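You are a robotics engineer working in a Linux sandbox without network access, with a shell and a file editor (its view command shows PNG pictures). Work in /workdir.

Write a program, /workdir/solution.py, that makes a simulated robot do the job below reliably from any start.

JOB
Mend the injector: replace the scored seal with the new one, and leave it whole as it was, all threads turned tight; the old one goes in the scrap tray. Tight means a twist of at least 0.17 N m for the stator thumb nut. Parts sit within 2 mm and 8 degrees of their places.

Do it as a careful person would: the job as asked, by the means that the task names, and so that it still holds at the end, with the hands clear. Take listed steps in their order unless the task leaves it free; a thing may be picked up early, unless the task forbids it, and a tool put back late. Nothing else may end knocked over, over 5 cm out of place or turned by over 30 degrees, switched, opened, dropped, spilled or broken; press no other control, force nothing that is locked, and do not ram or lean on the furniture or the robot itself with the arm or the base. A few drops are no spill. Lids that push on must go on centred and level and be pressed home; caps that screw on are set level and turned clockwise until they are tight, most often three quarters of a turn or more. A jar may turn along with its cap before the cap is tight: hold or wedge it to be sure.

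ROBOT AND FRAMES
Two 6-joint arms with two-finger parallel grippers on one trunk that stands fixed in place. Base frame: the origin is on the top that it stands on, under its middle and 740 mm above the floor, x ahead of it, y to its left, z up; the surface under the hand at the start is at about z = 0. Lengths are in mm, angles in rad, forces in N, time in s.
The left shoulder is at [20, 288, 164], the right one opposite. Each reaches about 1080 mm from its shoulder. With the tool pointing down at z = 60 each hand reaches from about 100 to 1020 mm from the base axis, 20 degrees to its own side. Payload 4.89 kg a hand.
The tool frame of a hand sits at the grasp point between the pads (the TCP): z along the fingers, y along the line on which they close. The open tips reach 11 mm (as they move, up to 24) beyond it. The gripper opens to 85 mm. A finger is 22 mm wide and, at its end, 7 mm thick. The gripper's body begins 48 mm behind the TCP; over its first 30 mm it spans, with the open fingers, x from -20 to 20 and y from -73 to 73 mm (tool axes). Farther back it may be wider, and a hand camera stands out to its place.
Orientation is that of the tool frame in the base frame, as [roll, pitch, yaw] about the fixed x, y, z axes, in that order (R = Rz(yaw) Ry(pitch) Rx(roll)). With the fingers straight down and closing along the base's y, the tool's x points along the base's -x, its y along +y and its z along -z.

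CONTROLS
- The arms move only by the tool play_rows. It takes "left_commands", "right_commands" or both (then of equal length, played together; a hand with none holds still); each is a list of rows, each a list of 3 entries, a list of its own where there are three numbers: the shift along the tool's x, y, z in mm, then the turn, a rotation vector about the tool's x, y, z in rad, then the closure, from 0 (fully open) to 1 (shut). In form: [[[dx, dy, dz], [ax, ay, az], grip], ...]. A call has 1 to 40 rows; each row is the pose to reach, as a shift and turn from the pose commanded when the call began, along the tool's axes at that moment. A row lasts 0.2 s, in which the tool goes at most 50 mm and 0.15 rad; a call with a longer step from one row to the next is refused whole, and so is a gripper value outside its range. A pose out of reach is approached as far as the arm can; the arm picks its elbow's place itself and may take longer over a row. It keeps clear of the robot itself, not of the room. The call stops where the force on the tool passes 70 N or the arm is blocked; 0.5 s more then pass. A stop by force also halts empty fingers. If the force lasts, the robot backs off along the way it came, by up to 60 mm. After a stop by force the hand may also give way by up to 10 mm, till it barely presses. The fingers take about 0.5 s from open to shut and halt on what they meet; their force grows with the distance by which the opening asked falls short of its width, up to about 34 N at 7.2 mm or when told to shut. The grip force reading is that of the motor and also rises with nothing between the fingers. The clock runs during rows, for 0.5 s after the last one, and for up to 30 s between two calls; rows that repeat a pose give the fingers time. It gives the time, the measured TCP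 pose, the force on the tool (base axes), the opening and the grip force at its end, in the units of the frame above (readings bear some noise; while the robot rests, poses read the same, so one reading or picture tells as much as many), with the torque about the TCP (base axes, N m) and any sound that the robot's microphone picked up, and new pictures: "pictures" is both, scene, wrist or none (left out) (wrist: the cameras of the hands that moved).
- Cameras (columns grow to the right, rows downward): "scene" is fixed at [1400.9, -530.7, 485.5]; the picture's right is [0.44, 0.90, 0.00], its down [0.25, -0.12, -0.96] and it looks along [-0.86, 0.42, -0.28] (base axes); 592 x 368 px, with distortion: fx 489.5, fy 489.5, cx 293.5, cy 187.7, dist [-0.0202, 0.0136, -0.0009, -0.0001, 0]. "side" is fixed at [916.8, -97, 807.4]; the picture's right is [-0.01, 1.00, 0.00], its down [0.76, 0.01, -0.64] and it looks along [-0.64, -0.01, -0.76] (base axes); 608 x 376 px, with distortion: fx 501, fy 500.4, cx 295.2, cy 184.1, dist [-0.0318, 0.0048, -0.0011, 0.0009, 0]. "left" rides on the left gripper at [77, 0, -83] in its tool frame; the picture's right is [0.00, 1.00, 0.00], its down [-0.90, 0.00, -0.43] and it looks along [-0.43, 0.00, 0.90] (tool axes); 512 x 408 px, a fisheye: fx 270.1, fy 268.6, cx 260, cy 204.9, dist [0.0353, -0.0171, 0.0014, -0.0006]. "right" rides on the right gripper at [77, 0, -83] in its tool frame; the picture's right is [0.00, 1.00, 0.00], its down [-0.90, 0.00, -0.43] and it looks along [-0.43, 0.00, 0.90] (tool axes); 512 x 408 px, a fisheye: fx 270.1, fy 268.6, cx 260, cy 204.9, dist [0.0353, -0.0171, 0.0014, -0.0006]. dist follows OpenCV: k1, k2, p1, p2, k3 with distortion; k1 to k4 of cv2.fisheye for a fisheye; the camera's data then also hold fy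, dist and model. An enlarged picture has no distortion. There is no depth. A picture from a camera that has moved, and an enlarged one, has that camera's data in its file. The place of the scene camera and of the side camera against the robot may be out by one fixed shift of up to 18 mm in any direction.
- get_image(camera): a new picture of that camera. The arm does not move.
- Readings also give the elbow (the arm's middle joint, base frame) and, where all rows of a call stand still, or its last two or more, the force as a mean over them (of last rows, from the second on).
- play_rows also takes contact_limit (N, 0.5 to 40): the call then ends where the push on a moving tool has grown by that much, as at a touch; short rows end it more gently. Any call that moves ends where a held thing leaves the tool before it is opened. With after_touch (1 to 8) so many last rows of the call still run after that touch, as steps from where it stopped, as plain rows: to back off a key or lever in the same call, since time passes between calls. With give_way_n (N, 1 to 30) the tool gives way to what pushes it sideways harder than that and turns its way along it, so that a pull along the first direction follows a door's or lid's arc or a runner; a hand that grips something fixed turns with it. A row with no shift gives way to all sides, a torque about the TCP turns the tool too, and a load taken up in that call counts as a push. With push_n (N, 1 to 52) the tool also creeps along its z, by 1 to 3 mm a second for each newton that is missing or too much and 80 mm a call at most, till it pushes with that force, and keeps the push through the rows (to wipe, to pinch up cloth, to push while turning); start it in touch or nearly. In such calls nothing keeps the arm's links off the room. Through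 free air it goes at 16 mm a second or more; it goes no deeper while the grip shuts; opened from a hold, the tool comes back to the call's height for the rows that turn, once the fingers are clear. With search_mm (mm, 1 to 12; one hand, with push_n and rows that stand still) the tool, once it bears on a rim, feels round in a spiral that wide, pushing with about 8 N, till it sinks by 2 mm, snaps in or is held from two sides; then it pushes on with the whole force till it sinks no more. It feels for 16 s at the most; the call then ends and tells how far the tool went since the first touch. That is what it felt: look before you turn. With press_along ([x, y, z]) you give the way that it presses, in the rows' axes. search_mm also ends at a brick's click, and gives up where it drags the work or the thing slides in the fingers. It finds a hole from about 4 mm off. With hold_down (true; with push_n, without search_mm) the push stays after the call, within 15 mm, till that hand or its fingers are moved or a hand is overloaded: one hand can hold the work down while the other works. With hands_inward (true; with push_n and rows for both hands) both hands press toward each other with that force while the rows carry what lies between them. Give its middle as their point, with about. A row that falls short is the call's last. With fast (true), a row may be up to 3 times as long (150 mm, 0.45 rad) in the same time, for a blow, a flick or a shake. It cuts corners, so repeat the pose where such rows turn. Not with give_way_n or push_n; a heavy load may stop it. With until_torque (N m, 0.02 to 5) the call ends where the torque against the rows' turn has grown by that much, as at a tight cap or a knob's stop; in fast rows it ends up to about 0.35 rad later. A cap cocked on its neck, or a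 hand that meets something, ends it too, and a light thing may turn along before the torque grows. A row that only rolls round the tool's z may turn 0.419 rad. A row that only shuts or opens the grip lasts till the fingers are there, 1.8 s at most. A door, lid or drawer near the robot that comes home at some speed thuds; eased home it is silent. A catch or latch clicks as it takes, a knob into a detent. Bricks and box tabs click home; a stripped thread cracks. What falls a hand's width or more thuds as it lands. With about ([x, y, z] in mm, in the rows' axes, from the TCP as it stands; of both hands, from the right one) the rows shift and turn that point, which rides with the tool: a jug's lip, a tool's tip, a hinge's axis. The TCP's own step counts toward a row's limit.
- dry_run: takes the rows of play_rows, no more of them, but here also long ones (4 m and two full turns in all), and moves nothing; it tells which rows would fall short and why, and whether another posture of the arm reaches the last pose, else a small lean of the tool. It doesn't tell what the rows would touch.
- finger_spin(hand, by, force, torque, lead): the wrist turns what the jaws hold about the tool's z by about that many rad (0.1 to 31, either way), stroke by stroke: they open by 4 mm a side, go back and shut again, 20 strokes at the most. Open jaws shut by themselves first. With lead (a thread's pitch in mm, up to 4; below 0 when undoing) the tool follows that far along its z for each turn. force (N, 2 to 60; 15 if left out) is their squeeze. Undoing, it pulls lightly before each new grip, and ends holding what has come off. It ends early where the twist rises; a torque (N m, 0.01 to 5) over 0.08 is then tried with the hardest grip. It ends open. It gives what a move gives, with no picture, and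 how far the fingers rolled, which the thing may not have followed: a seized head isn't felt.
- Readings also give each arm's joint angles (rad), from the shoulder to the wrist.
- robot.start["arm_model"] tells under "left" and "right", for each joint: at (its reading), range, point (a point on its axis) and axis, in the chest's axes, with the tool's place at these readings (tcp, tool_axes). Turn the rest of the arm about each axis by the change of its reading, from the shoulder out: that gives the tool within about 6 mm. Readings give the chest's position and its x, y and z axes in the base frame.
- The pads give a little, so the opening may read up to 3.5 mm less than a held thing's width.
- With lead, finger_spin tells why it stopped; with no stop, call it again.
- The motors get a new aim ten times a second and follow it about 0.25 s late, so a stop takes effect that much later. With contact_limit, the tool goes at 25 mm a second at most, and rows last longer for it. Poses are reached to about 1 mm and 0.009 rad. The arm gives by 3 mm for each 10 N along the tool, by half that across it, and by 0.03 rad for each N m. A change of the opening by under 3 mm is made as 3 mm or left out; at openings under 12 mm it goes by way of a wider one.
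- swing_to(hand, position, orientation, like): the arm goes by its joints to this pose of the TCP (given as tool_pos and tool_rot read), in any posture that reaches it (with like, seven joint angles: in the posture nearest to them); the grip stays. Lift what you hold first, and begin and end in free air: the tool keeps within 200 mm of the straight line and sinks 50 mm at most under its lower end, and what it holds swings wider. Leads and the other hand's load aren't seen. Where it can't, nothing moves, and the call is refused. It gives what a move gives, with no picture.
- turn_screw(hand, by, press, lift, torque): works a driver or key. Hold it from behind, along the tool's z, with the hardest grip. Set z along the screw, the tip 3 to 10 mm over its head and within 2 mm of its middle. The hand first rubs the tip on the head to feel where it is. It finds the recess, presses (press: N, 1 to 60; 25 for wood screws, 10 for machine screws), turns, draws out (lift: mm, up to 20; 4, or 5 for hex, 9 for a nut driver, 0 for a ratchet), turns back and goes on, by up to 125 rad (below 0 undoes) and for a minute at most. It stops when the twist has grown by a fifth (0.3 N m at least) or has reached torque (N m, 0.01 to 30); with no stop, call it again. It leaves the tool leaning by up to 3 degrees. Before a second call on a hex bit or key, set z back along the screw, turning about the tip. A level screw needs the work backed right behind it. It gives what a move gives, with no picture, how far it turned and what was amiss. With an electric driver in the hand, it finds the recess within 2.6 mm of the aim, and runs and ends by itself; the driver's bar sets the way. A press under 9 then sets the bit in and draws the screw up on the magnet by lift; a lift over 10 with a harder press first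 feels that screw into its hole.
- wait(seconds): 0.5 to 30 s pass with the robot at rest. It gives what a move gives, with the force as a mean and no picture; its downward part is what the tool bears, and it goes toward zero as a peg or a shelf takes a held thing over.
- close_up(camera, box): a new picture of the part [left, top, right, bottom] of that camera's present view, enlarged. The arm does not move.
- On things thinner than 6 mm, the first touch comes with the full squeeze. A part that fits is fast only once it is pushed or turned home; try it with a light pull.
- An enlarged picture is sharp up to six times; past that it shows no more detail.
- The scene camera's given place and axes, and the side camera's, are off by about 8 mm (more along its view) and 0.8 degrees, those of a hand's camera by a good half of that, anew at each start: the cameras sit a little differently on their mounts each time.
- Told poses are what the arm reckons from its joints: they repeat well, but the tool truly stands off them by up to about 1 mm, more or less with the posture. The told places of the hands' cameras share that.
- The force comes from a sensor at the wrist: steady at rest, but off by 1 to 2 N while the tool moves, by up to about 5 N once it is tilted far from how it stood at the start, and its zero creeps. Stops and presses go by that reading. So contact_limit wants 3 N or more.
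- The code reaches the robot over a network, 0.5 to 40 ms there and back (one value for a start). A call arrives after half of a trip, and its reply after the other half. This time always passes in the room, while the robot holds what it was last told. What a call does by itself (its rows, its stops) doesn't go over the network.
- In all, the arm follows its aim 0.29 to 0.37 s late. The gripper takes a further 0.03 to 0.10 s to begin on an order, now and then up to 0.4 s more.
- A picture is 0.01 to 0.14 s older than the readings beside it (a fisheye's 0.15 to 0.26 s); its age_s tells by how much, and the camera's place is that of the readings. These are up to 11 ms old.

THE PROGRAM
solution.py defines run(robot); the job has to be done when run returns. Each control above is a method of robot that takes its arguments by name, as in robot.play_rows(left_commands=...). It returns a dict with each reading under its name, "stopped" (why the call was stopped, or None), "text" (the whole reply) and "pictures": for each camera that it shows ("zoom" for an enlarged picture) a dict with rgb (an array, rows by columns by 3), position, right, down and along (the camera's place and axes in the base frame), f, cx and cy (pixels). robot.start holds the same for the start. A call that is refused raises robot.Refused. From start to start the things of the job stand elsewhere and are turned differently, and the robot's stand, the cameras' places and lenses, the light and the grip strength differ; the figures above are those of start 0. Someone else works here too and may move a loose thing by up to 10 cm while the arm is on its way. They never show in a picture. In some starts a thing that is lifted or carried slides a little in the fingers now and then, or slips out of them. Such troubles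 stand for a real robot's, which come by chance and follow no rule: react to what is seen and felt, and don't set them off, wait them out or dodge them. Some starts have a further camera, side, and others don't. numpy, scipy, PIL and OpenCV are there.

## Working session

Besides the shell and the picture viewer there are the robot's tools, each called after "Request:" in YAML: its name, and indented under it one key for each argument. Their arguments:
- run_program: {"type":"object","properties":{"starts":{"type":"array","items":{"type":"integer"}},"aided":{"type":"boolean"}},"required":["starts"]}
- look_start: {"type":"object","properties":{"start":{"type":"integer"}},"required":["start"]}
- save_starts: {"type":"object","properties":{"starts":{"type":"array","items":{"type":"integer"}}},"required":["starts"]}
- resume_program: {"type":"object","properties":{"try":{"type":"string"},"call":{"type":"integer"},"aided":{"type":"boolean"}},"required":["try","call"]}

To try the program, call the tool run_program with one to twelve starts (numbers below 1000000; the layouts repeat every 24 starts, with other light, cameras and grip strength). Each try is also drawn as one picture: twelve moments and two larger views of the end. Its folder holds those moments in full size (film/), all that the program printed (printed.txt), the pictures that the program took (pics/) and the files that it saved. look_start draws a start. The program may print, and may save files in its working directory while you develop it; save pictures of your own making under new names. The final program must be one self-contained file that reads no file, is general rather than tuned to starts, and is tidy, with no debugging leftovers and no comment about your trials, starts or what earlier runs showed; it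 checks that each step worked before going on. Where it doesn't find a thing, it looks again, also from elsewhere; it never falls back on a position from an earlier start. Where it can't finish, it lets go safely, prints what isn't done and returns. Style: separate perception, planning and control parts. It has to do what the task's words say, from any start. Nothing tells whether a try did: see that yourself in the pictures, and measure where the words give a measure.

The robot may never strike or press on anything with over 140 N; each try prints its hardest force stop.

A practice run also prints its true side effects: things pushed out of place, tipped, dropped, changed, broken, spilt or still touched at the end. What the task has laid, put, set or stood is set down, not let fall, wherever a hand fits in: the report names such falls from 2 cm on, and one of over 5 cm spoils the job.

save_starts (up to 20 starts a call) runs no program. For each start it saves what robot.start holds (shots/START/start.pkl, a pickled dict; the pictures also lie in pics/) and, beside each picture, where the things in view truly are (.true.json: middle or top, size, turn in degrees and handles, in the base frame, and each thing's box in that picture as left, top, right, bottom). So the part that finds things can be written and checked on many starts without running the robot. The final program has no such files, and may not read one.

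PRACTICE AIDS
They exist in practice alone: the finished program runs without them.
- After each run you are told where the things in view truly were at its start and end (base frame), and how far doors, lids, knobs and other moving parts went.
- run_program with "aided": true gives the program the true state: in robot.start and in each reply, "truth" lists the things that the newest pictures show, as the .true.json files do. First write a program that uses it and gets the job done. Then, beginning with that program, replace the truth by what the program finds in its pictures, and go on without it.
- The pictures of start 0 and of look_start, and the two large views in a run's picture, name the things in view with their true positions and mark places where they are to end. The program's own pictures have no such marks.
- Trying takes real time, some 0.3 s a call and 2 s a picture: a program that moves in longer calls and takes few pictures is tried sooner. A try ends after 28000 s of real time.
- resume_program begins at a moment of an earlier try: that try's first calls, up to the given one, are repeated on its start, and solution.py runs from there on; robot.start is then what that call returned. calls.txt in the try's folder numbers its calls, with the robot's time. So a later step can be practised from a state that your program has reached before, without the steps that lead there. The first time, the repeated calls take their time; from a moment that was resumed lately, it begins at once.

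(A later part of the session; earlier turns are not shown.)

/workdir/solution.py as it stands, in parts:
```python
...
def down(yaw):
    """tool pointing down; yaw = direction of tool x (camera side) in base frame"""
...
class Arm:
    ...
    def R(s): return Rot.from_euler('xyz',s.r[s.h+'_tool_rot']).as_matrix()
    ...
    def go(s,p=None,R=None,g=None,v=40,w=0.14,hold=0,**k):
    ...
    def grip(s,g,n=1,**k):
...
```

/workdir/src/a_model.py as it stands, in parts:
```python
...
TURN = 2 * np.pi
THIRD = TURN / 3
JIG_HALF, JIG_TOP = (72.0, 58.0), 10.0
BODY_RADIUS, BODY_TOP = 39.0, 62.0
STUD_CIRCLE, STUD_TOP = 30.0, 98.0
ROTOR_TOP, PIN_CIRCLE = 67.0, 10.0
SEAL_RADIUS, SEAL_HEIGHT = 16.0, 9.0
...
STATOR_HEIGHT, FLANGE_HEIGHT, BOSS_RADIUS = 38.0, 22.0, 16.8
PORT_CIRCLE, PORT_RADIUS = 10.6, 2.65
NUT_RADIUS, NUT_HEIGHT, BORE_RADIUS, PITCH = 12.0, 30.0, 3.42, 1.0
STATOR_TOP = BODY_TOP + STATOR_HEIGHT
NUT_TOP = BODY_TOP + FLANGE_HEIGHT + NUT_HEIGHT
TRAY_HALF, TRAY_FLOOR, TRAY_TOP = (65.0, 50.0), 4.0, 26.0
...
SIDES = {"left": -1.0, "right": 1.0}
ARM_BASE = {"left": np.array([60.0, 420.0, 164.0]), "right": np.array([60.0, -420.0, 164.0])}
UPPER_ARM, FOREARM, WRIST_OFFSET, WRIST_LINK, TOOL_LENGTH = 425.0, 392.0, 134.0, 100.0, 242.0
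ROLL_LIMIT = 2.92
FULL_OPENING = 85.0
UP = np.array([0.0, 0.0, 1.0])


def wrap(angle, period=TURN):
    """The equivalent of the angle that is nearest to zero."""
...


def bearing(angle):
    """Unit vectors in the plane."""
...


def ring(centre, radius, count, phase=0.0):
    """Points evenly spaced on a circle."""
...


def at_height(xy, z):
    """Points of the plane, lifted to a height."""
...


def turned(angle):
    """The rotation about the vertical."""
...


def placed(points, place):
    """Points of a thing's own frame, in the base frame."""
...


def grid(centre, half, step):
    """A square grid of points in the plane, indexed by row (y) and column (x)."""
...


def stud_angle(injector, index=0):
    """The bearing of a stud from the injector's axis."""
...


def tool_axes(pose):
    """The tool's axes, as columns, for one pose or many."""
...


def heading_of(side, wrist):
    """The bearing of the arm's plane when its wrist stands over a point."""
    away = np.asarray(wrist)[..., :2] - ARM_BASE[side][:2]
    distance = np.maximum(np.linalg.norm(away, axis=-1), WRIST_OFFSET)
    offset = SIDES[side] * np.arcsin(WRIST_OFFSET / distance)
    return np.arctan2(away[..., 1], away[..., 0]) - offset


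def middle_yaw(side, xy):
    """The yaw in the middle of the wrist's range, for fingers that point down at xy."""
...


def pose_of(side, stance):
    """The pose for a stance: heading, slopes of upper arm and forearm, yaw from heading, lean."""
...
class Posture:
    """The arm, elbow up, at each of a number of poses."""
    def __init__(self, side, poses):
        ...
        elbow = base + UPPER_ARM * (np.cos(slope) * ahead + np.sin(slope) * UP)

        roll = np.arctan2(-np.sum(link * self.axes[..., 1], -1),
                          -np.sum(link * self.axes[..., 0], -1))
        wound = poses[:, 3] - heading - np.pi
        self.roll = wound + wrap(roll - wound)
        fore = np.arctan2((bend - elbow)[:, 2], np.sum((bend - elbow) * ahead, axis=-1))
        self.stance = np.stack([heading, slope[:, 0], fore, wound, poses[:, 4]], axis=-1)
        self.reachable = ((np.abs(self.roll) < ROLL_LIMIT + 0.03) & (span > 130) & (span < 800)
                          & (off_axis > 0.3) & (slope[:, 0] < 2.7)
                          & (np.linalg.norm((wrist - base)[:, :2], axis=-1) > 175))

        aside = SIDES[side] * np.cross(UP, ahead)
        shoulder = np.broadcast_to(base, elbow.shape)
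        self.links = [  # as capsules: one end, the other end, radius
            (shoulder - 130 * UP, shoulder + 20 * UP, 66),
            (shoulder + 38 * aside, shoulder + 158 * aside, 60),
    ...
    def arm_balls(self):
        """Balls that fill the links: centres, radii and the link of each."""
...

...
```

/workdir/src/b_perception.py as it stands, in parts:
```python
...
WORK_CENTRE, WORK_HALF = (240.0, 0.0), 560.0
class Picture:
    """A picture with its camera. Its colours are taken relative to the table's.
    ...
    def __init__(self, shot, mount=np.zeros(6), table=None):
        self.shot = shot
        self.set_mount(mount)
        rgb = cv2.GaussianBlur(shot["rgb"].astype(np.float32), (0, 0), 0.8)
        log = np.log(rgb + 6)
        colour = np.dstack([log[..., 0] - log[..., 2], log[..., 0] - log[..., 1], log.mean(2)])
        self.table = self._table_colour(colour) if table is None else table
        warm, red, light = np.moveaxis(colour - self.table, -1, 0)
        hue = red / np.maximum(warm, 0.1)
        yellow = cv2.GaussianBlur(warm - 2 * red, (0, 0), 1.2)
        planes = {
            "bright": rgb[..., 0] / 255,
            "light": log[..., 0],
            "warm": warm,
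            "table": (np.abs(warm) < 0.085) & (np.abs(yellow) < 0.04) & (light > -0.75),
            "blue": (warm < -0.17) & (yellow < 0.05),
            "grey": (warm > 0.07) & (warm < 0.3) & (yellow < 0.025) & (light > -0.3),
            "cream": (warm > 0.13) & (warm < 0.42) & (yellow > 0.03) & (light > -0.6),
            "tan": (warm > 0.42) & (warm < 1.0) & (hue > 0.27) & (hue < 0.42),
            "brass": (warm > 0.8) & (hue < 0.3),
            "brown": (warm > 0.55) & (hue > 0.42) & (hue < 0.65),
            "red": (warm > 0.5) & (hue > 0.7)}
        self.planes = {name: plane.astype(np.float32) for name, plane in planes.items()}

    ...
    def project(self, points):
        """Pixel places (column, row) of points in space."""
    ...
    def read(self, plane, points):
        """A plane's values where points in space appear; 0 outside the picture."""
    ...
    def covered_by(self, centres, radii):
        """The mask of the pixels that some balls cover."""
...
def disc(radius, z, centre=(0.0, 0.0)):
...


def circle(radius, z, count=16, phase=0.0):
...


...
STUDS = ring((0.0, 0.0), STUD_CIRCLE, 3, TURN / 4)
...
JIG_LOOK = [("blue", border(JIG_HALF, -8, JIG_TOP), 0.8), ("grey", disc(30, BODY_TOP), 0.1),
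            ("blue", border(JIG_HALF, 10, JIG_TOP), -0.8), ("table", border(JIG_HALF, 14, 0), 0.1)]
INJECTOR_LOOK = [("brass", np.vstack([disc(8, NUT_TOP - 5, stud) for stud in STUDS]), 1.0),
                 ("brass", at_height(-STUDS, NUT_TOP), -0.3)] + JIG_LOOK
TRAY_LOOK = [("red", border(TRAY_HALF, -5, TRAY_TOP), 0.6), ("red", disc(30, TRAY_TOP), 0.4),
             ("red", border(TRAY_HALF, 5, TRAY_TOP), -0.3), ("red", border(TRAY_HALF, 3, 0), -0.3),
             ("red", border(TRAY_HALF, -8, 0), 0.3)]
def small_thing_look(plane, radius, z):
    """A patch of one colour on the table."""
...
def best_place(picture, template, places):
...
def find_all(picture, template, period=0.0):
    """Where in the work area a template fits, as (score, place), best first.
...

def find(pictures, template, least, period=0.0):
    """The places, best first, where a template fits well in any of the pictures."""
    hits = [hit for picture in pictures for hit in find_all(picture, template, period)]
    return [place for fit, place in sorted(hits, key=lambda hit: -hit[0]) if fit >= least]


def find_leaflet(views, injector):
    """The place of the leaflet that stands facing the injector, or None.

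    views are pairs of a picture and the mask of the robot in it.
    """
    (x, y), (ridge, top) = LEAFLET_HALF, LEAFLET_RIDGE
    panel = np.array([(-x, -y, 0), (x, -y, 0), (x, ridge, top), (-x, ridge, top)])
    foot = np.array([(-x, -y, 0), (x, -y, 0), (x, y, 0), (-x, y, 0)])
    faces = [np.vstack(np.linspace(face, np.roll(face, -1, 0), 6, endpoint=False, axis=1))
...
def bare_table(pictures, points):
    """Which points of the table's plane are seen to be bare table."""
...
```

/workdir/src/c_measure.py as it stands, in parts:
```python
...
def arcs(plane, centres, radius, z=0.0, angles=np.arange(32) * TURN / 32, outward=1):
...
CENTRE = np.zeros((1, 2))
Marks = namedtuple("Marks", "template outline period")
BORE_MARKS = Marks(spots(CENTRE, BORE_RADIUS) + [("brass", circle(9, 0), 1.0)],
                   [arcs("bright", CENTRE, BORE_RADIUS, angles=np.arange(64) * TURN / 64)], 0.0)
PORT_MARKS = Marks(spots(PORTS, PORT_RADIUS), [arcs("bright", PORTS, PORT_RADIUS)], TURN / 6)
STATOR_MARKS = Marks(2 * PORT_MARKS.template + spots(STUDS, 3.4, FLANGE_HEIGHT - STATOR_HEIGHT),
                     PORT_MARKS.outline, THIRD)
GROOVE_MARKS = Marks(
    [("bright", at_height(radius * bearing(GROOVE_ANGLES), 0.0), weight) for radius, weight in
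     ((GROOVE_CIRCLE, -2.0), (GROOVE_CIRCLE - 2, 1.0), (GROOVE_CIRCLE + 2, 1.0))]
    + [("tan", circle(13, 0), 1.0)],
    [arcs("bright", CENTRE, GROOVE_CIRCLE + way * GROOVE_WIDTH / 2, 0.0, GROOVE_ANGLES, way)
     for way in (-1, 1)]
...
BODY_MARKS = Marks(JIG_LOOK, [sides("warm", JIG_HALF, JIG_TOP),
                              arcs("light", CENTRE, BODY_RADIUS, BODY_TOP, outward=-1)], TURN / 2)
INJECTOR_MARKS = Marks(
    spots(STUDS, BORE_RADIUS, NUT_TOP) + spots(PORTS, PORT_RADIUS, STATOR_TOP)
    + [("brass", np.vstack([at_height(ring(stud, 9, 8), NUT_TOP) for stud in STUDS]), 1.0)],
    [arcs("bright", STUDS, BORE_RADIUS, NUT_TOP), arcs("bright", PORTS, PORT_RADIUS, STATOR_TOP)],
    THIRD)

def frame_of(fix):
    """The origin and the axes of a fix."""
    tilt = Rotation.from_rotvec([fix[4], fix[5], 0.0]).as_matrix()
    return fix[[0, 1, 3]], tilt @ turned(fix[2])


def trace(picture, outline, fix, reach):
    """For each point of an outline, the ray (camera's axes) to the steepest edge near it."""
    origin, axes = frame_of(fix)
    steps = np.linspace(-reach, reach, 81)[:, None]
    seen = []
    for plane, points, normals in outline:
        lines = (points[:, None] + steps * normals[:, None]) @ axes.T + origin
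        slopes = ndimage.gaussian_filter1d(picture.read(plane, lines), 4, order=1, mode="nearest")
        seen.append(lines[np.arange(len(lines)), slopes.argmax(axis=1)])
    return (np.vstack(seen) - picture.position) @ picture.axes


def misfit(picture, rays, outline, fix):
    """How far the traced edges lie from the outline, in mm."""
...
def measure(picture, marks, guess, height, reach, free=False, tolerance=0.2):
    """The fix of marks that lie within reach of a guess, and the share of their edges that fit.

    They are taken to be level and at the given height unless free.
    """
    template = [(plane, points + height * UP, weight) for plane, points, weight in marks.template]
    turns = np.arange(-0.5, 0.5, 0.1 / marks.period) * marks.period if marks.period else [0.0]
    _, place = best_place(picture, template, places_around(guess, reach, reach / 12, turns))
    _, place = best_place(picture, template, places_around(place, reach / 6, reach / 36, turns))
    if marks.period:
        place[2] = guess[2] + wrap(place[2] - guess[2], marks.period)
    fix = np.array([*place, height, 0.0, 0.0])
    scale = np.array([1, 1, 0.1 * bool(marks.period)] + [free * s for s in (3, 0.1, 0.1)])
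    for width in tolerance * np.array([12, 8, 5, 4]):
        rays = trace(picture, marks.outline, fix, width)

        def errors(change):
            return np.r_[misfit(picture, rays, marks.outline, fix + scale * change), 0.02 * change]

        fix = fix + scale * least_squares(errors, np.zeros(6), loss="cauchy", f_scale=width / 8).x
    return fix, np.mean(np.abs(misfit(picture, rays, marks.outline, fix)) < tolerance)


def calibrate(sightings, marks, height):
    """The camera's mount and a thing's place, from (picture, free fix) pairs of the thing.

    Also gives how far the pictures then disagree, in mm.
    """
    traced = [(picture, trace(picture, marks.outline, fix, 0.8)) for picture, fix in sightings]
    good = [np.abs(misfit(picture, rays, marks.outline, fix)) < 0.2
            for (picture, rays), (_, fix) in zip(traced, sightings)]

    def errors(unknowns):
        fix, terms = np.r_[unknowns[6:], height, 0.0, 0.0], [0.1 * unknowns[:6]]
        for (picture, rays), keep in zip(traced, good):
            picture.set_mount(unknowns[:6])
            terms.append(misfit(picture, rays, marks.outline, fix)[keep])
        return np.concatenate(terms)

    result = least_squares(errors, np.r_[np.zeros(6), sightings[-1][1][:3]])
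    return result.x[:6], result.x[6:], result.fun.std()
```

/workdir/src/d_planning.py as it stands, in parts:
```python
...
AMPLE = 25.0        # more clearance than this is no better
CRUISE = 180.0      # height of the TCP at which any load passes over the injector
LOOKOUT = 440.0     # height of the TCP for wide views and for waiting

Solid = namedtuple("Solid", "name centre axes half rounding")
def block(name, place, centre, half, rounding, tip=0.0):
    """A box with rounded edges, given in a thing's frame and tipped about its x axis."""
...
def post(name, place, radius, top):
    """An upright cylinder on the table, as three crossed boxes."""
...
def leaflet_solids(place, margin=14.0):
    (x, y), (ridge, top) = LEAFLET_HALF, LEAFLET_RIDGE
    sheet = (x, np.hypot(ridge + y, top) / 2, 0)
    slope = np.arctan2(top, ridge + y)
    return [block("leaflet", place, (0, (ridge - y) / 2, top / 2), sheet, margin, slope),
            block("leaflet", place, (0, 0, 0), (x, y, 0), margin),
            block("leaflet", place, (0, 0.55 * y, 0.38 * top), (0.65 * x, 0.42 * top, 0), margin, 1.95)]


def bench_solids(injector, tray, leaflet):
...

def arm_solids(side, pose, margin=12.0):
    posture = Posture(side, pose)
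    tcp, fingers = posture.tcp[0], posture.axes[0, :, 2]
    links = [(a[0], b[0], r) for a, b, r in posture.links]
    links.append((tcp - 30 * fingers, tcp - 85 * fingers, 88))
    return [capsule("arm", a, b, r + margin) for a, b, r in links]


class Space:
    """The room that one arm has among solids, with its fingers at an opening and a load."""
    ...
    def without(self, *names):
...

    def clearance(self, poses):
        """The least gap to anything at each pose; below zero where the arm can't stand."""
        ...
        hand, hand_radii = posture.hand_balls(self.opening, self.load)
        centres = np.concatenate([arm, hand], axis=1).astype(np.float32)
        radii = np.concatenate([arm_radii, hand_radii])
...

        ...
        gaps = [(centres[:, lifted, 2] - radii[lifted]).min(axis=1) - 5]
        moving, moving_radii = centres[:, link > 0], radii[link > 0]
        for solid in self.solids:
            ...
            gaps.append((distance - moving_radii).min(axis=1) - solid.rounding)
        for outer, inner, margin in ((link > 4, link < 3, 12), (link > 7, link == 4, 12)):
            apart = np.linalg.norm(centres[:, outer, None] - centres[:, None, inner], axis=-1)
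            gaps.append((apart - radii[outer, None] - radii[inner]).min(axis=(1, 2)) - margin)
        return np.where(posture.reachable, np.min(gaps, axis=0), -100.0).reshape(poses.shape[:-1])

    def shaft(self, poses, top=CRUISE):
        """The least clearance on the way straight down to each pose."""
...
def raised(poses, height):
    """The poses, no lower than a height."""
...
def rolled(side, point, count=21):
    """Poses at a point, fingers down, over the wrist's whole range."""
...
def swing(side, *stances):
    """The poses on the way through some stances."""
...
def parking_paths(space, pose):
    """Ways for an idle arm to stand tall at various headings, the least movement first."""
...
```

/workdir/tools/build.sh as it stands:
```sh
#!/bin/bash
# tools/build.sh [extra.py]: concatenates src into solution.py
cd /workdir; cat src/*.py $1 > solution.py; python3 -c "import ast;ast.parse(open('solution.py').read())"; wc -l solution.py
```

```bash
cd /workdir && python3 - <<'E'
f='src/a_model.py';s=open(f).read()
s=s.replace("PORT_CIRCLE, PORT_RADIUS = 10.6, 2.65","PORT_CIRCLE, PORT_RADIUS = 10.56, 2.6").replace("30.0, 3.42, 1.0","30.0, 3.45, 1.0")
open(f,'w').write(s)
f='src/c_measure.py';s=open(f).read()
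s=s.replace('''    """For each point of an outline, the ray (camera's axes) to the steepest edge near it."""''','''    """The rays (camera's axes) to the steepest edges near an outline, and which edges are clear."""''')
s=s.replace('''    seen = []
''','''    seen, clear = [], []
''')
s=s.replace('''        slopes = ndimage.gaussian_filter1d(picture.read(plane, lines), 4, order=1, mode="nearest")
        seen.append(lines[np.arange(len(lines)), slopes.argmax(axis=1)])
    return (np.vstack(seen) - picture.position) @ picture.axes
''','''        values = picture.read(plane, lines)
        slopes = ndimage.gaussian_filter1d(values, 4, order=1, mode="nearest")
        seen.append(lines[np.arange(len(lines)), slopes.argmax(axis=1)])
        clear.append((slopes.max(axis=1) > 0.0025) & (values[:, [0, -1]] != 0).all(axis=1))
    return (np.vstack(seen) - picture.position) @ picture.axes, np.concatenate(clear)
''')
s=s.replace('''        rays = trace(picture, marks.outline, fix, width)
''','''        rays, clear = trace(picture, marks.outline, fix, width)
''')
s=s.replace('''            return np.r_[misfit(picture, rays, marks.outline, fix + scale * change), 0.02 * change]
''','''            gaps = misfit(picture, rays, marks.outline, fix + scale * change)
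            return np.r_[gaps[clear], 0.02 * change]
''')
s=s.replace("np.mean(np.abs(misfit(picture, rays, marks.outline, fix)) < tolerance)","np.mean(clear & (np.abs(misfit(picture, rays, marks.outline, fix)) < tolerance))")
a=s.index("    traced = [(picture");b=s.index("    def errors(unknowns)")
s=s[:a]+'''    traced = []
    for picture, fix in sightings:
        rays, clear = trace(picture, marks.outline, fix, 0.8)
        close = np.abs(misfit(picture, rays, marks.outline, fix)) < 0.2
        traced.append((picture, rays, clear & close))

'''+s[b:]
s=s.replace("for (picture, rays), keep in zip(traced, good):","for picture, rays, keep in traced:")
s=s.replace('''def frame_of(fix):''','''WORN_MARKS = Marks([("brown", circle(14, 0), 1.0), ("brown", circle(19, 0), -1.0),
                    ("brown", circle(14, -5), 1.0), ("brown", circle(19, -5), -1.0)],
                   [arcs("brown", CENTRE, SEAL_RADIUS, outward=-1)], 0.0)


def frame_of(fix):''').replace("    THIRD)\n\n\nWORN","    THIRD)\nWORN")
open(f,'w').write(s)
f='src/b_perception.py';s=open(f).read()
s=s.replace('"bright": rgb[..., 0] / 255','"bright": (rgb[..., 0] + 1) / 256').replace('(warm > 0.55) & (hue > 0.42)','(warm > 0.42) & (hue > 0.42)')
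open(f,'w').write(s)

f='src/d_planning.py';s=open(f).read()
a=s.index("        moving, moving_radii");b=s.index("        for outer, inner")
s=s[:a]+'''        gaps.append((self.distance(centres[:, link > 0]) - radii[link > 0]).min(axis=1))
'''+s[b:]
s=s.replace('''    def clearance(self, poses):''','''    def distance(self, points):
        """How far points are from the nearest solid."""
        nearest = np.inf
        for solid in self.solids:
            beyond = np.maximum(np.abs((points - solid.centre) @ solid.axes) - solid.half, 0)
            gap = np.sqrt(np.einsum("...i,...i->...", beyond, beyond)) - solid.rounding
            nearest = np.minimum(nearest, gap)
        return nearest

    def clearance(self, poses):''')
s=s.replace('''        for outer, inner, margin in ((link > 4, link < 3, 12), (link > 7, link == 4, 12)):''','''        for outer, inner in ((link > 4, link < 3), (link > 7, link == 4)):''').replace("min(axis=(1, 2)) - margin)","min(axis=(1, 2)) - ARM_MARGIN)")
s=s.replace("def arm_solids(side, pose, margin=12.0)","def arm_solids(side, pose)").replace("r + margin) for a","r + ARM_MARGIN) for a").replace(".astype(np.float32)","")
s=s.replace('''LOOKOUT = 440.0     # height of the TCP for wide views and for waiting
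''','''ARM_MARGIN = 12.0   # what the robot itself keeps between its links
''')
s=s.replace('''            block("leaflet", place, (0, 0.55 * y, 0.38 * top), (0.65 * x, 0.42 * top, 0), margin, 1.95)]''','''            block("leaflet", place, (0, 0.55 * y, 0.38 * top), props, margin, 1.95)]''').replace("    slope = np.arctan2(top","    props = (0.65 * x, 0.42 * top, 0)\n    slope = np.arctan2(top")
s+='''def best_pose(poses, clearances, yaw):
    """The pose with most room and least turning from a yaw, or None if none has room."""
    merit = np.minimum(clearances, AMPLE) - np.abs(poses[:, 3] - yaw) - 100 * (clearances < 0)
    return poses[merit.argmax()] if clearances.max() >= 0 else None


def densify(corners, shift=20.0, turn=0.2):
    """Poses along straight lines from the first corner, left out, to the last."""
    poses = []
    for start, end in zip(corners, corners[1:]):
        step = np.subtract(end, start)
        count = np.ceil(max(np.linalg.norm(step[:3]) / shift, np.linalg.norm(step[3:]) / turn))
        poses += list(np.linspace(start, end, int(count) + 1)[1:])
    return np.array(poses or [corners[-1]])


def paths(space, start, goal):
    """Free ways from pose to pose, as lists of corners: up, across and down; plain ones first."""
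    middle = (start + goal) / 2
    detours = [None, *ring(middle, 100, 8), *ring(middle, 220, 8)]
    ends = space.clearance([start, goal]).min()
    for least in (min(ends, 18.0) - 3, min(ends - 3, 0.0)):
        for detour, height in itertools.product(detours, (CRUISE, 260.0, 350.0, 440.0)):
            first, last = raised([start, goal], height)
            if detour is None:
                crossings = [[], [np.r_[first[:3], last[3:]]], [np.r_[last[:3], first[3:]]]]
            else:
                twists = Posture(space.side, [first, last]).stance[:, 3]
                yaws = middle_yaw(space.side, detour) + twists
                crossings = [[np.r_[detour, height, yaw, 0.0] for yaw in yaws]]
            for crossing in crossings:
                corners = [first, *crossing, last, goal]
                if space.clearance(densify([start] + corners)).min() >= least:
                    yield corners


def survey_path(side, pose, veer=0.0):
    """The way to a wide view of the work area that moves only the forearm and the wrist."""
    now = Posture(side, pose).stance[0]
    heading, upper = now[:2]
    rise = (700 - ARM_BASE[side][2] - UPPER_ARM * np.sin(upper)) / FOREARM
    high = np.array([heading, upper, min(np.arcsin(min(rise, 1)), upper - 0.5), *now[3:]])
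    away = pose_of(side, [*high[:4], 0.0])[:2] - WORK_CENTRE
    twist = np.clip(wrap(np.arctan2(away[1], away[0]) + veer - heading - np.pi), -2.8, 2.8)
    lean = np.clip(np.arctan2(np.linalg.norm(away) + 100, 700) - 0.26, 0.0, 0.6)
    return swing(side, now, high, [*high[:3], twist, lean])


def viewing_pose(space, target, yaw, height=CRUISE, setbacks=(45.0, 20.0, 0.0), name=""):
    """A pose near a yaw from which the camera has a free view down on the named target."""
    poses, merits = [], []
    for rank, setback in enumerate(setbacks):
        turn = np.vstack([rolled(space.side, [*target[:2], height]), [*target[:2], height, yaw, 0]])
        turn[:, :2] -= setback * bearing(turn[:, 3])
        poses.append(turn)
        merits.append(-2.0 * rank - 6 * np.abs(turn[:, 3] - yaw))
    poses, merits = np.vstack(poses), np.concatenate(merits)
    eyes = poses[:, :3] + tool_axes(poses) @ CAMERA_OFFSET
    sight = space.without(name).distance(np.linspace(eyes, target, 12)).min(axis=0)
    room = space.clearance(poses)
    merits += np.minimum(room, 15) + np.minimum(sight, 25) - 100 * (room < 0)
    return poses[merits.argmax()] if room.max() >= 0 else None


def stroke_range(space, point):
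    """The longest free range of yaw at a point, as (lowest, highest), or None."""
    poses = rolled(space.side, point, 41)
    runs, count = ndimage.label(space.clearance(poses) >= 0)
    if not count:
        return None
    yaws = poses[runs == np.bincount(runs)[1:].argmax() + 1, 3]
    return (yaws[0], yaws[-1]) if len(yaws) > 7 else None


# ---- Parts and grips

# width: across the place where it is gripped; gape: the opening that passes over that place;
# hold: the TCP's height over its foot; shift: the TCP's offset that clears the two far studs
Kind = namedtuple("Kind", "radius height width gape hold shift marks look")
NUT = Kind(NUT_RADIUS, NUT_HEIGHT, 23.6, 36.0, 42.5, 0.0,
           BORE_MARKS, small_thing_look("brass", NUT_RADIUS, 20))
STATOR = Kind(BODY_RADIUS, STATOR_HEIGHT, 2 * BOSS_RADIUS, 42.0, 48.0, 2.5,
              STATOR_MARKS, small_thing_look("grey", BODY_RADIUS, FLANGE_HEIGHT))
NEW_SEAL = Kind(SEAL_RADIUS, SEAL_HEIGHT, 2 * SEAL_RADIUS, 42.0, 24.4, 2.5,
                GROOVE_MARKS, small_thing_look("tan", SEAL_RADIUS, 7))
OLD_SEAL = NEW_SEAL._replace(marks=WORN_MARKS, look=small_thing_look("brown", SEAL_RADIUS, 7))


class Grip:
    """How a part sits in the hand."""

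    def __init__(self, pose, place, foot):
        self.offset = turned(pose[3]).T @ (at_height(place, foot) - pose[:3])
        self.twist = place[2] - pose[3]

    def poses(self, side, place, foot, period):
        """The poses that bring the part to a place, or turned from it by periods (0: anyhow)."""
        middle = middle_yaw(side, place)
        if period:
            yaws = middle + wrap(place[2] - self.twist + np.arange(0, TURN - 0.1, period) - middle)
        else:
            yaws = rolled(side, [*place[:2], foot])[:, 3]
        return np.array([self.pose(place, foot, yaw) for yaw in yaws])

    def pose(self, place, foot, yaw):
        return np.r_[at_height(place, foot) - turned(yaw) @ self.offset, yaw, 0.0]


def grip_poses(side, kind, place, foot):
    """The poses in which an upright part can be gripped: in line with a stud, if it has to be."""
    if not kind.shift:
        return rolled(side, [*place[:2], foot + kind.hold])
    middle = middle_yaw(side, place)
    return np.array([[*(place[:2] + kind.shift * bearing(stud_angle(place, index))),
                      foot + kind.hold, middle + wrap(stud_angle(place, index) + flip - middle), 0]
                     for index in range(3) for flip in (0.0, np.pi)])


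def load_balls(kind):
    """Balls, in the tool's frame, that fill a held part."""
    size = min(kind.radius, 12.0)
    return [(*xy, kind.hold - size, size) for xy in ring((0, 0), kind.radius - size, 8)]


def tray_poses(side, tray):
    """The poses that lay a seal in the tray, those at its middle first."""
    spots = placed([(x, 0, TRAY_FLOOR + OLD_SEAL.hold) for x in (0, -22, 22)], tray)
    return np.vstack([rolled(side, spot, 13) for spot in spots])


def job_room(space, injector, tray, seal):
    """For each stage of the job, the clearance that an arm would have for it."""
    side, there = space.side, space.without("injector", "bracket")
    nut_z = NUT_TOP - NUT_HEIGHT + NUT.hold
    strokes = [rolled(side, stud, 13) for stud in placed(at_height(STUDS, nut_z), injector)]
    return np.array([np.percentile(there.clearance(strokes), 15, axis=1).min(),
                     there.shaft(grip_poses(side, OLD_SEAL, injector, ROTOR_TOP)).max(),
                     space.without("tray").shaft(tray_poses(side, tray)).max(),
                     space.shaft(grip_poses(side, NEW_SEAL, seal, 0.0)).max()])


def share_work(poses, solids, room_for, workers=SIDES):
    """Which arm works and how the other gets out of its way: (least room, side, parking path).

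    room_for tells from a Space the clearances that the work needs.
    """
    options = []
    for side in workers:
        idle = other_side(side)
        for path in parking_paths(Space(idle, solids), poses[idle]):
            rooms = room_for(Space(side, solids + arm_solids(idle, path[-1]), NEW_SEAL.gape))
            rooms = np.minimum(rooms, 2 * AMPLE)
            merit = min(rooms.min(), AMPLE) + 0.3 * rooms.mean() - 0.1 * len(path)
            options.append((merit, rooms.min(), side, path))
    return max(options, key=lambda option: option[0])[1:] if options else None


def free_spot(space, kind, near, area, bare):
    """A roomy spot of bare table near a place, or None. bare is a mask over the grid area."""
    step = area[0, 1, 0] - area[0, 0, 0]
    margin = (ndimage.distance_transform_edt(bare) * step - kind.radius)[::2, ::2].ravel()
    spots = area[::2, ::2].reshape(-1, 2)
    cost = np.linalg.norm(spots - near[:2], axis=1) - np.minimum(margin, 60)
    chosen = [index for index in np.argsort(cost) if margin[index] > 15][:300]
    if not chosen:
        return None
    poses = np.array([rolled(space.side, [*spots[index], kind.hold], 6) for index in chosen])
    rooms = np.minimum(space.clearance(poses), space.clearance(raised(poses, CRUISE)))
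    cost = cost[chosen] - 4 * np.minimum(rooms.min(axis=1), 40) + 1000 * (rooms.max(axis=1) < 5)
    return np.r_[spots[chosen[cost.argmin()]], 0.0] if rooms.max() >= 5 else None


'''
open(f,'w').write(s)
f='src/a_model.py';s=open(f).read()
s=s.replace("FULL_OPENING = 85.0\n","FULL_OPENING = 85.0\nCAMERA_OFFSET = np.array([77.0, 0.0, -83.0])\n").replace('''def heading_of(''','''def other_side(side):
    return "right" if side == "left" else "left"


def heading_of(''').replace("ROLL_LIMIT = 2.92","ROLL_LIMIT = 2.88").replace("ROLL_LIMIT + 0.03","ROLL_LIMIT + 0.08")
open(f,'w').write(s)
E
cat > src/e_control.py <<'E'
# ======================================================================================
# Control
# ======================================================================================

MAX_ROWS, ROLL_STEP = 40, 0.415


class Mishap(Exception):
    """A step didn't go as meant; it may be tried again."""


class Hand:
    """One arm with its gripper and its camera."""

    def __init__(self, robot, side):
        self.robot, self.side, self.reply = robot, side, robot.start
        self.opening = FULL_OPENING
        self.mount, self.table = np.zeros(6), None
        self.lens = robot.start["pictures"][side]
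        self.lens_tool = self.pose[:3], self.axes
        self.aim, self.aim_axes = self.pose, self.axes

    def _told(self, name):
        return np.array(self.reply[f"{self.side}_{name}"], float)

    @property
    def axes(self):
        return Rotation.from_euler("xyz", self._told("tool_rot")).as_matrix()

    @property
    def pose(self):
        axes = self.axes
        pose = np.r_[self._told("tool_pos"), np.arctan2(axes[0, 1], -axes[1, 1]),
                     np.arctan2(-axes[2, 0], -axes[2, 2])]
        roll = -SIDES[self.side] * self._told("joint angles")[-1]
        pose[3] += TURN * np.round((roll - Posture(self.side, pose).roll[0]) / TURN)
        return pose

    @property
    def width(self):
        return float(self._told("grip_width"))

    @property
    def lift(self):
        """The upward force on the tool."""
        return self._told("ft_force")[2]

    def _play(self, rows, **options):
        """Plays rows of (shift, turn, opening); gives the reason if the call was stopped."""
        rows = [[[float(v) for v in shift], [float(v) for v in turn],
                 float(1 - opening / FULL_OPENING)] for shift, turn, opening in rows]
        self.reply = self.robot.play_rows(**{f"{self.side}_commands": rows}, **options)
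        return self.reply["stopped"]

    def _follow(self, poses, **options):
        """Goes through poses, a row for each; gives the reason if it was stopped."""
        for first in range(0, len(poses), MAX_ROWS):
            batch, to_tool = poses[first:first + MAX_ROWS], self.aim_axes.T
            stopped = self._play([(to_tool @ (pose[:3] - self.aim[:3]),
                                   Rotation.from_matrix(to_tool @ tool_axes(pose)).as_rotvec(),
                                   self.opening) for pose in batch], **options)
            self.aim, self.aim_axes = np.array(batch[-1]), tool_axes(batch[-1])
            if stopped and "on the row's line" in stopped:
                self.aim[2] = self.pose[2]
            elif stopped:
                self.aim, self.aim_axes = self.pose, self.axes
            if stopped:
                return stopped
        return None

    def move(self, *corners, opening=None):
        """Goes through free air along straight lines, and comes to rest."""
        self.opening = self.opening if opening is None else opening
        poses = densify([self.aim, *corners], 36.0, 0.13)
        eased = [(self.aim + poses[0]) / 2, *poses, poses[-1]]
        stopped = self._follow(eased)
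        error = self.pose - corners[-1]
        if stopped or np.linalg.norm(error[:3]) > 6 or np.linalg.norm(error[3:]) > 0.06:
            self.aim, self.aim_axes = self.pose, self.axes
            raise Mishap(f"the {self.side} hand didn't get there: {stopped or 'it fell short'}")

    def settle(self, pose):
        """Goes to a nearby pose as exactly as the arm can."""
        self.move(pose)
        for _ in range(2):
            error = (self.pose - pose)[:2]
            if np.linalg.norm(error) < 0.5:
                break
            self.aim[:2] += 0.7 * error
            self.move(pose)

    def feel(self, height, force, step=2.0):
        """Goes straight up or down to a height; tells whether a push of that force stopped it."""
        goal = np.r_[self.aim[:2], height, self.aim[3:]]
        stopped = self._follow(densify([self.aim, goal], step), contact_limit=force)
        if stopped and "on the row's line" not in stopped:
            raise Mishap(stopped)
        return bool(stopped)

    def strain(self, height):
        """Aims straight up or down at a height, against whatever resists."""
        goal = np.r_[self.aim[:2], height, self.aim[3:]]
        stopped = self._follow([*densify([self.aim, goal], 1.5), goal, goal])
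        if stopped:
            raise Mishap(stopped)

    def jaws(self, opening):
        self.opening = opening
        self._play([(np.zeros(3), np.zeros(3), opening)])

    def wind(self, *stages, step=ROLL_STEP, torque=None):
        """Works about the fingers' axis in one call; tells whether the torque stopped it.

        Each stage is ("jaws", opening), ("roll", yaw) or ("rise", distance).
        """
        rows, yaw, rise = [], self.aim[3], 0.0
        for action, value in stages:
            yaws = [yaw]
            if action == "jaws":
                self.opening = value
            elif action == "rise":
                rise += value
            else:
                yaws = [*np.linspace(yaw, value, int(abs(value - yaw) / step) + 2)[1:], value]
                yaw = value
            rows += [((0, 0, -rise), (0, 0, self.aim[3] - y), self.opening) for y in yaws]
        stopped = self._play(rows, **({"until_torque": torque} if torque else {}))
        if stopped:
            self.aim, self.aim_axes = self.pose, self.axes
            if "torque grew" not in stopped:
                raise Mishap(stopped)
        else:
            self.aim_axes = self.aim_axes @ turned(self.aim[3] - yaw)
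            self.aim = np.r_[self.aim[:2], self.aim[2] + rise, yaw, self.aim[4]]
        return bool(stopped)

    def can_reach(self, corners):
        """Whether the robot itself finds a path within its reach."""
        poses = densify([self.aim, *corners], 60.0, 0.4)
        poses = poses[np.linspace(0, len(poses) - 1, min(len(poses), MAX_ROWS)).astype(int)]
        to_tool = self.aim_axes.T
        rows = [[(to_tool @ (pose[:3] - self.aim[:3])).tolist(),
                 Rotation.from_matrix(to_tool @ tool_axes(pose)).as_rotvec().tolist(),
                 1 - self.opening / FULL_OPENING] for pose in poses]
        return "fall short" not in self.robot.dry_run(**{f"{self.side}_commands": rows})["text"]

    def wide_view(self):
        shot = self.robot.get_image(camera=self.side)["pictures"][self.side]
        picture = Picture(shot, self.mount, self.table)
        self.table = picture.table
        return picture

    def close_view(self, target, radius):
        """An enlarged picture of what lies within a radius of a point."""
        then_tcp, then_axes = self.lens_tool
        points = np.asarray(target) + circle(radius, 0.0)
        points = (points - self.pose[:3]) @ self.axes @ then_axes.T + then_tcp
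        pixels = Picture(self.lens, self.mount, self.table).project(points)
        size = np.array(self.lens["rgb"].shape[1::-1])
        half = np.clip(np.ptp(pixels, axis=0).max() / 2, 43, size.min() / 2)
        centre = np.clip((pixels.min(axis=0) + pixels.max(axis=0)) / 2, half, size - half)
        box = [int(v) for v in (*(centre - half), *(centre + half))]
        self.reply = self.robot.close_up(camera=self.side, box=box)
        return Picture(self.reply["pictures"]["zoom"], self.mount, self.table)


E
cat > src/f_job.py <<'E'
# ======================================================================================
# The job
# ======================================================================================

TRIES = 5
THREAD_TURNS = 5.5      # a nut is neither free nor tight before this many turns
SNUG_TORQUE, TIGHT_TORQUE, ENOUGH_TORQUE = 0.1, 0.3, 0.22
NUT_FOOT = NUT_TOP - NUT_HEIGHT
NUDGES = [(0.0, 0.0), *ring((0.0, 0.0), 1.2, 6)]


class Part:
    """A part and what is known of it. It is "fitted", "loose" or "held"."""

    def __init__(self, name, kind, foot, state="fitted"):
        self.name, self.kind, self.foot, self.state = name, kind, foot, state
        self.place = None


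class Bench:
    """What is known of the work place, and the skills of looking, fetching and laying down."""

    def __init__(self, robot):
        self.hands = {side: Hand(robot, side) for side in SIDES}
        self.hand = self.hands["left"]
        self.injector = self.tray = self.leaflet = None
        self.nuts = [Part(f"nut {index + 1}", NUT, NUT_FOOT) for index in range(3)]
        self.stator = Part("stator", STATOR, BODY_TOP)
        self.old_seal = Part("old seal", OLD_SEAL, ROTOR_TOP)
        self.new_seal = Part("new seal", NEW_SEAL, 0.0, "loose")
        self.parts = [*self.nuts, self.stator, self.old_seal, self.new_seal]
        self.held = self.grip = None
        self.area = grid(WORK_CENTRE, WORK_HALF, 10)
        self.bare = np.zeros(self.area.shape[:2], bool)

    # ---- Moving

    def solids(self):
        solids = bench_solids(self.injector, self.tray, self.leaflet)
        for part in self.parts:
            if part.state == "loose" and part.place is not None:
                solids += post(part.name, part.place, part.kind.radius + 4,
                               part.foot + part.kind.height + 2)
        return solids

    def space(self, opening=None):
        idle = self.hands[other_side(self.hand.side)]
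        solids = self.solids() + arm_solids(idle.side, idle.aim)
        if self.held:
            return Space(self.hand.side, solids, self.held.kind.gape, load_balls(self.held.kind))
        return Space(self.hand.side, solids, opening or self.hand.opening)

    def travel(self, goal, opening=None):
        if goal is None:
            raise Mishap("there is no room for the hand")
        for corners in itertools.islice(paths(self.space(opening), self.hand.aim, goal), 8):
            if self.hand.can_reach(corners):
                return self.hand.move(*corners, opening=opening)
        raise Mishap("there is no free way for the hand")

    def withdraw(self):
        """Lifts the hand straight up, clear of the parts."""
        self.hand.move(raised(self.hand.aim, CRUISE))

    def make_room(self, room_for, workers=SIDES, ignore=()):
        """Chooses the arm for some work and parks the other; gives the room that this leaves."""
        poses = {side: hand.aim for side, hand in self.hands.items()}
        solids = [solid for solid in self.solids() if solid.name not in ignore]
        plan = share_work(poses, solids, room_for, workers)
        if plan is None:
            raise Mishap("neither arm can get out of the way")
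        room, side, path = plan
        self.hand = self.hands[side]
        self.hands[other_side(side)].move(*path)
        return room

    # ---- Looking

    def robot_mask(self, picture):
        pole = np.linspace((0, 0, 115), (-162, 0, 850), 30)
        mask = picture.covered_by(pole, np.full(len(pole), 22.0))
        for side, hand in self.hands.items():
            centres, radii, _ = Posture(side, hand.aim).arm_balls()
            mask |= picture.covered_by(centres[0], radii)
        return mask

    def spot(self, pictures, look, least, period=0.0):
        """Where a template fits, best first, leaving out what is only drawn on the leaflet."""
        sheet = Space(self.hand.side, leaflet_solids(self.leaflet, 0.0)[:1]
                      if self.leaflet is not None else [])
        hits = []
        for picture in pictures:
            for fit, place in find_all(picture, look, period):
                sight = np.linspace(picture.position, at_height(place, look[0][1][0, 2]), 200)
                if fit >= least and np.min(sheet.distance(sight)) > 3:
                    hits.append((fit, place))
        return [place for _, place in sorted(hits, key=lambda hit: -hit[0])]

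    def search(self, near, look, least, period=0.0):
        """Yields the places where a template fits, from one wide view after another."""
        for centre in (near[:2], *ring(near, 170, 4), WORK_CENTRE):
            for turn in (0.0, -2.1, 2.1):
                yaw = middle_yaw(self.hand.side, centre) + turn
                try:
                    self.travel(viewing_pose(self.space(), [*centre, 0.0], yaw, 340.0, (0, 60)))
                except Mishap:
                    continue
                places = self.spot([self.hand.wide_view()], look, least, period)
                for place in sorted(places, key=lambda p: np.linalg.norm(p[:2] - near[:2]))[:4]:
                    place[2] = near[2] + (wrap(place[2] - near[2], period) if period else 0.0)
                    yield place

    def look_at(self, name, place, height, radius, yaw=None, **view):
        target = at_height(place, height)
        yaw = self.hand.aim[3] if yaw is None else yaw
        self.travel(viewing_pose(self.space(), target, yaw, name=name, **view))
        return self.hand.close_view(target, radius)

    def sight_injector(self, yaw=None):
        """Measures anew where the injector stands."""
        known = self.injector
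        for guess in itertools.chain([known], self.search(known, JIG_LOOK, 0.55, TURN / 2)):
            self.injector = guess
            if self.stator.state == "fitted":
                picture = self.look_at("injector", guess, STATOR_TOP, 45, yaw)
                fix, fit = measure(picture, PORT_MARKS, guess, STATOR_TOP, 12)
            else:
                picture = self.look_at("injector", guess, JIG_TOP, 100, yaw)
                fix, fit = measure(picture, BODY_MARKS, guess, 0.0, 12, tolerance=0.5)
            if fit > 0.45:
                self.injector = fix[:3]
                return picture
        self.injector = known
        raise Mishap("the injector isn't to be seen")

    def sight_tray(self):
        """Finds anew where the tray stands."""
        for guess in itertools.chain([self.tray], self.search(self.tray, TRAY_LOOK, 0.7, TURN / 2)):
            self.travel(viewing_pose(self.space(), at_height(guess, TRAY_TOP), self.hand.aim[3],
                                     name="tray"))
            picture = self.hand.wide_view()
            places = self.spot([picture], TRAY_LOOK, 0.8, TURN / 2)
            if places:
                self.tray = places[0]
                return picture
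        raise Mishap("the scrap tray isn't to be seen")

    def sight(self, part, yaw=None):
        """Measures anew where a loose part stands."""
        kind = part.kind
        twins = [other.place for other in self.parts
                 if other is not part and other.kind is kind and other.state == "loose"]
        for guess in itertools.chain([part.place], self.search(part.place, kind.look, 0.6)):
            picture = self.look_at(part.name, guess, kind.height, kind.radius + 20, yaw)
            fix, fit = measure(picture, kind.marks, guess, kind.height, 18)
            if fit > 0.7 and all(np.linalg.norm(fix[:2] - twin[:2]) > 15 for twin in twins):
                part.place, part.foot = fix[:3], 0.0
                return
        raise Mishap(f"the {part.name} isn't to be seen")

    # ---- Handling

    def close_on(self, part, pose):
        """Comes down on a part with open fingers, gently, and grips it."""
        hand, kind = self.hand, part.kind
        top = NUT_TOP if part.state == "fitted" else part.foot + kind.height
        self.travel(None if pose is None else raised(pose, CRUISE), kind.gape)
        hand.settle(raised(pose, top + 28))
        if hand.feel(pose[2], 8.0, 4.0) and hand.pose[2] > pose[2] + 2:
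            raise Mishap(f"the fingers met something over the {part.name}")
        hand.jaws(kind.width - 10)
        if abs(hand.width - kind.width) > 2.5:
            hand.jaws(kind.gape)
            raise Mishap(f"the {part.name} isn't between the fingers")

    def take(self, part):
        self.held, part.state = part, "held"
        self.grip = Grip(self.hand.pose, part.place, part.foot)

    def check_held(self):
        if abs(self.hand.width - self.held.kind.width) > 3.5:
            raise Mishap(f"the {self.held.name} has left the fingers")

    def check_grip(self):
        """Measures how the held part sits in the fingers."""
        self.check_held()
        pose, kind = self.hand.pose, self.held.kind
        top = pose[:3] + turned(pose[3]) @ self.grip.offset + kind.height * UP
        guess = np.r_[top[:2], pose[3] + self.grip.twist]
        picture = self.hand.close_view(top, 22)
        marks = PORT_MARKS if kind is STATOR else kind.marks
        fix, fit = measure(picture, marks, guess, top[2], 9, free=True)
        if fit < 0.7 or np.hypot(*fix[4:]) > 0.07 or abs(fix[3] - top[2]) > 2.5:
            raise Mishap(f"the {self.held.name} has slid in the fingers")
        if kind is NUT:
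            fix, _ = measure(picture, marks, guess, top[2], 9)
        self.grip = Grip(self.hand.pose, fix[:3], fix[3] - kind.height)

    def release(self, state):
        part, pose = self.held, self.hand.pose
        part.place = np.r_[(pose[:3] + turned(pose[3]) @ self.grip.offset)[:2],
                           pose[3] + self.grip.twist]
        part.state, self.held = state, None
        self.hand.jaws(part.kind.gape)

    def pick(self, part, later_room=np.inf):
        """Picks up a loose part. later_room is the clearance that each grip will have in use."""
        self.sight(part)
        poses = grip_poses(self.hand.side, part.kind, part.place, part.foot)
        room = np.minimum(self.space(part.kind.gape).without(part.name).shaft(poses), later_room)
        self.close_on(part, best_pose(poses, room, self.hand.aim[3]))
        self.take(part)
        self.withdraw()
        self.check_held()

    def lower(self, pose, foot):
        """Sets the held part down at a pose, by touch, and lets go."""
        self.travel(None if pose is None else raised(pose, CRUISE))
        self.check_held()
        self.hand.move(raised(pose, pose[2] + (28 if foot else 12)))
        self.hand.feel(pose[2] - 4, 4.0, 1.5)
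        if self.hand.pose[2] > pose[2] + 9:
            raise Mishap(f"something lies under the {self.held.name}")
        self.held.foot = foot
        self.release("loose")
        self.withdraw()

    def set_aside(self):
        """Stands the held part on a free spot of the table."""
        space = self.space()
        spot = free_spot(space, self.held.kind, self.injector, self.area, self.bare)
        if spot is None:
            raise Mishap(f"there is no free spot for the {self.held.name}")
        poses = self.grip.poses(self.hand.side, spot, 0.0, 0.0)
        self.lower(best_pose(poses, space.shaft(poses), self.hand.aim[3]), 0.0)

    def recover(self):
        """After a mishap: leaves the hand empty and clear of the parts."""
        hand = self.hand
        if self.held and hand.width < self.held.kind.width - 8:
            self.release("loose")
        if not self.held:
            hand.jaws(max(hand.opening, min(hand.width + 10, FULL_OPENING)))
        if hand.aim[2] < CRUISE:
            hand.feel(CRUISE, 15.0, 5.0)
        if self.held:
            self.set_aside()


class Job(Bench):
    """The steps of the repair. Each can be taken up again after a mishap."""

    def steps(self):
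        yield "find the parts", self.survey, ()
        yield "measure the injector", self.calibrate_camera, ()
        for index in range(3):
            yield f"take off nut {index + 1}", self.remove_nut, (index,)
        yield "take off the stator", self.remove_stator, ()
        yield "put the old seal in the scrap tray", self.scrap_old_seal, ()
        yield "fit the new seal", self.fit_new_seal, ()
        yield "put the stator back", self.fit_stator, ()
        for index in range(3):
            yield f"screw nut {index + 1} tight", self.fit_nut, (index,)
        yield "check the work", self.inspect, ()

    def attempt(self, step, arguments):
        for tries_left in reversed(range(TRIES)):
            try:
                if tries_left < TRIES - 1:
                    self.recover()
                return step(*arguments)
            except Mishap as mishap:
                if not tries_left:
                    raise
                print(f"Trying again: {mishap}.")

    def survey(self):
        """Finds the things from above, and chooses the arm that can reach them all."""
        views = []
        for veer in (0.0, 0.9, -0.9):
            for side, hand in self.hands.items():
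                hand.move(*survey_path(side, hand.aim, veer))
            for hand in self.hands.values():
                picture = hand.wide_view()
                views.append((picture, self.robot_mask(picture)))
            pictures = [picture for picture, _ in views]
            injectors = self.spot(pictures, INJECTOR_LOOK, 1.1, TURN)
            trays = self.spot(pictures, TRAY_LOOK, 0.7, TURN / 2)
            if injectors and trays:
                break
        else:
            raise Mishap("the injector or the scrap tray isn't to be seen")
        self.injector, self.tray = injectors[0], trays[0]
        self.leaflet = find_leaflet(views, self.injector)
        self.bare = ndimage.binary_closing(bare_table(pictures, self.area))
        seals = self.spot(pictures, NEW_SEAL.look, 0.8)
        self.new_seal.place = seals[0] if seals else self.uncover_seal()
        self.make_room(lambda space: job_room(space, self.injector, self.tray, self.new_seal.place),
                       ignore=["new seal"])

    def uncover_seal(self):
        """Looks for the new seal from all round with each arm in turn."""
        for side in SIDES:
            over = rolled(side, [*self.injector[:2], 340.0])
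            self.make_room(lambda space: space.clearance(over), [side])
            for place in self.search(self.injector, NEW_SEAL.look, 0.75):
                return place
        raise Mishap("the new seal isn't to be seen")

    def calibrate_camera(self):
        """Finds how the camera sits on the working hand, from views of the injector all round."""
        hand, known = self.hand, self.injector
        hand.jaws(NEW_SEAL.gape)
        middle = middle_yaw(hand.side, known)
        way = 1 if hand.aim[3] < middle else -1
        for guess in itertools.chain([known], self.search(known, INJECTOR_LOOK, 1.1, TURN)):
            picture = self.look_at("injector", guess, NUT_TOP, 90, middle - 2.4 * way, height=260.0)
            fix, fit = measure(picture, INJECTOR_MARKS, guess, 0.0, 40, free=True, tolerance=0.3)
            if fit > 0.6:
                break
        else:
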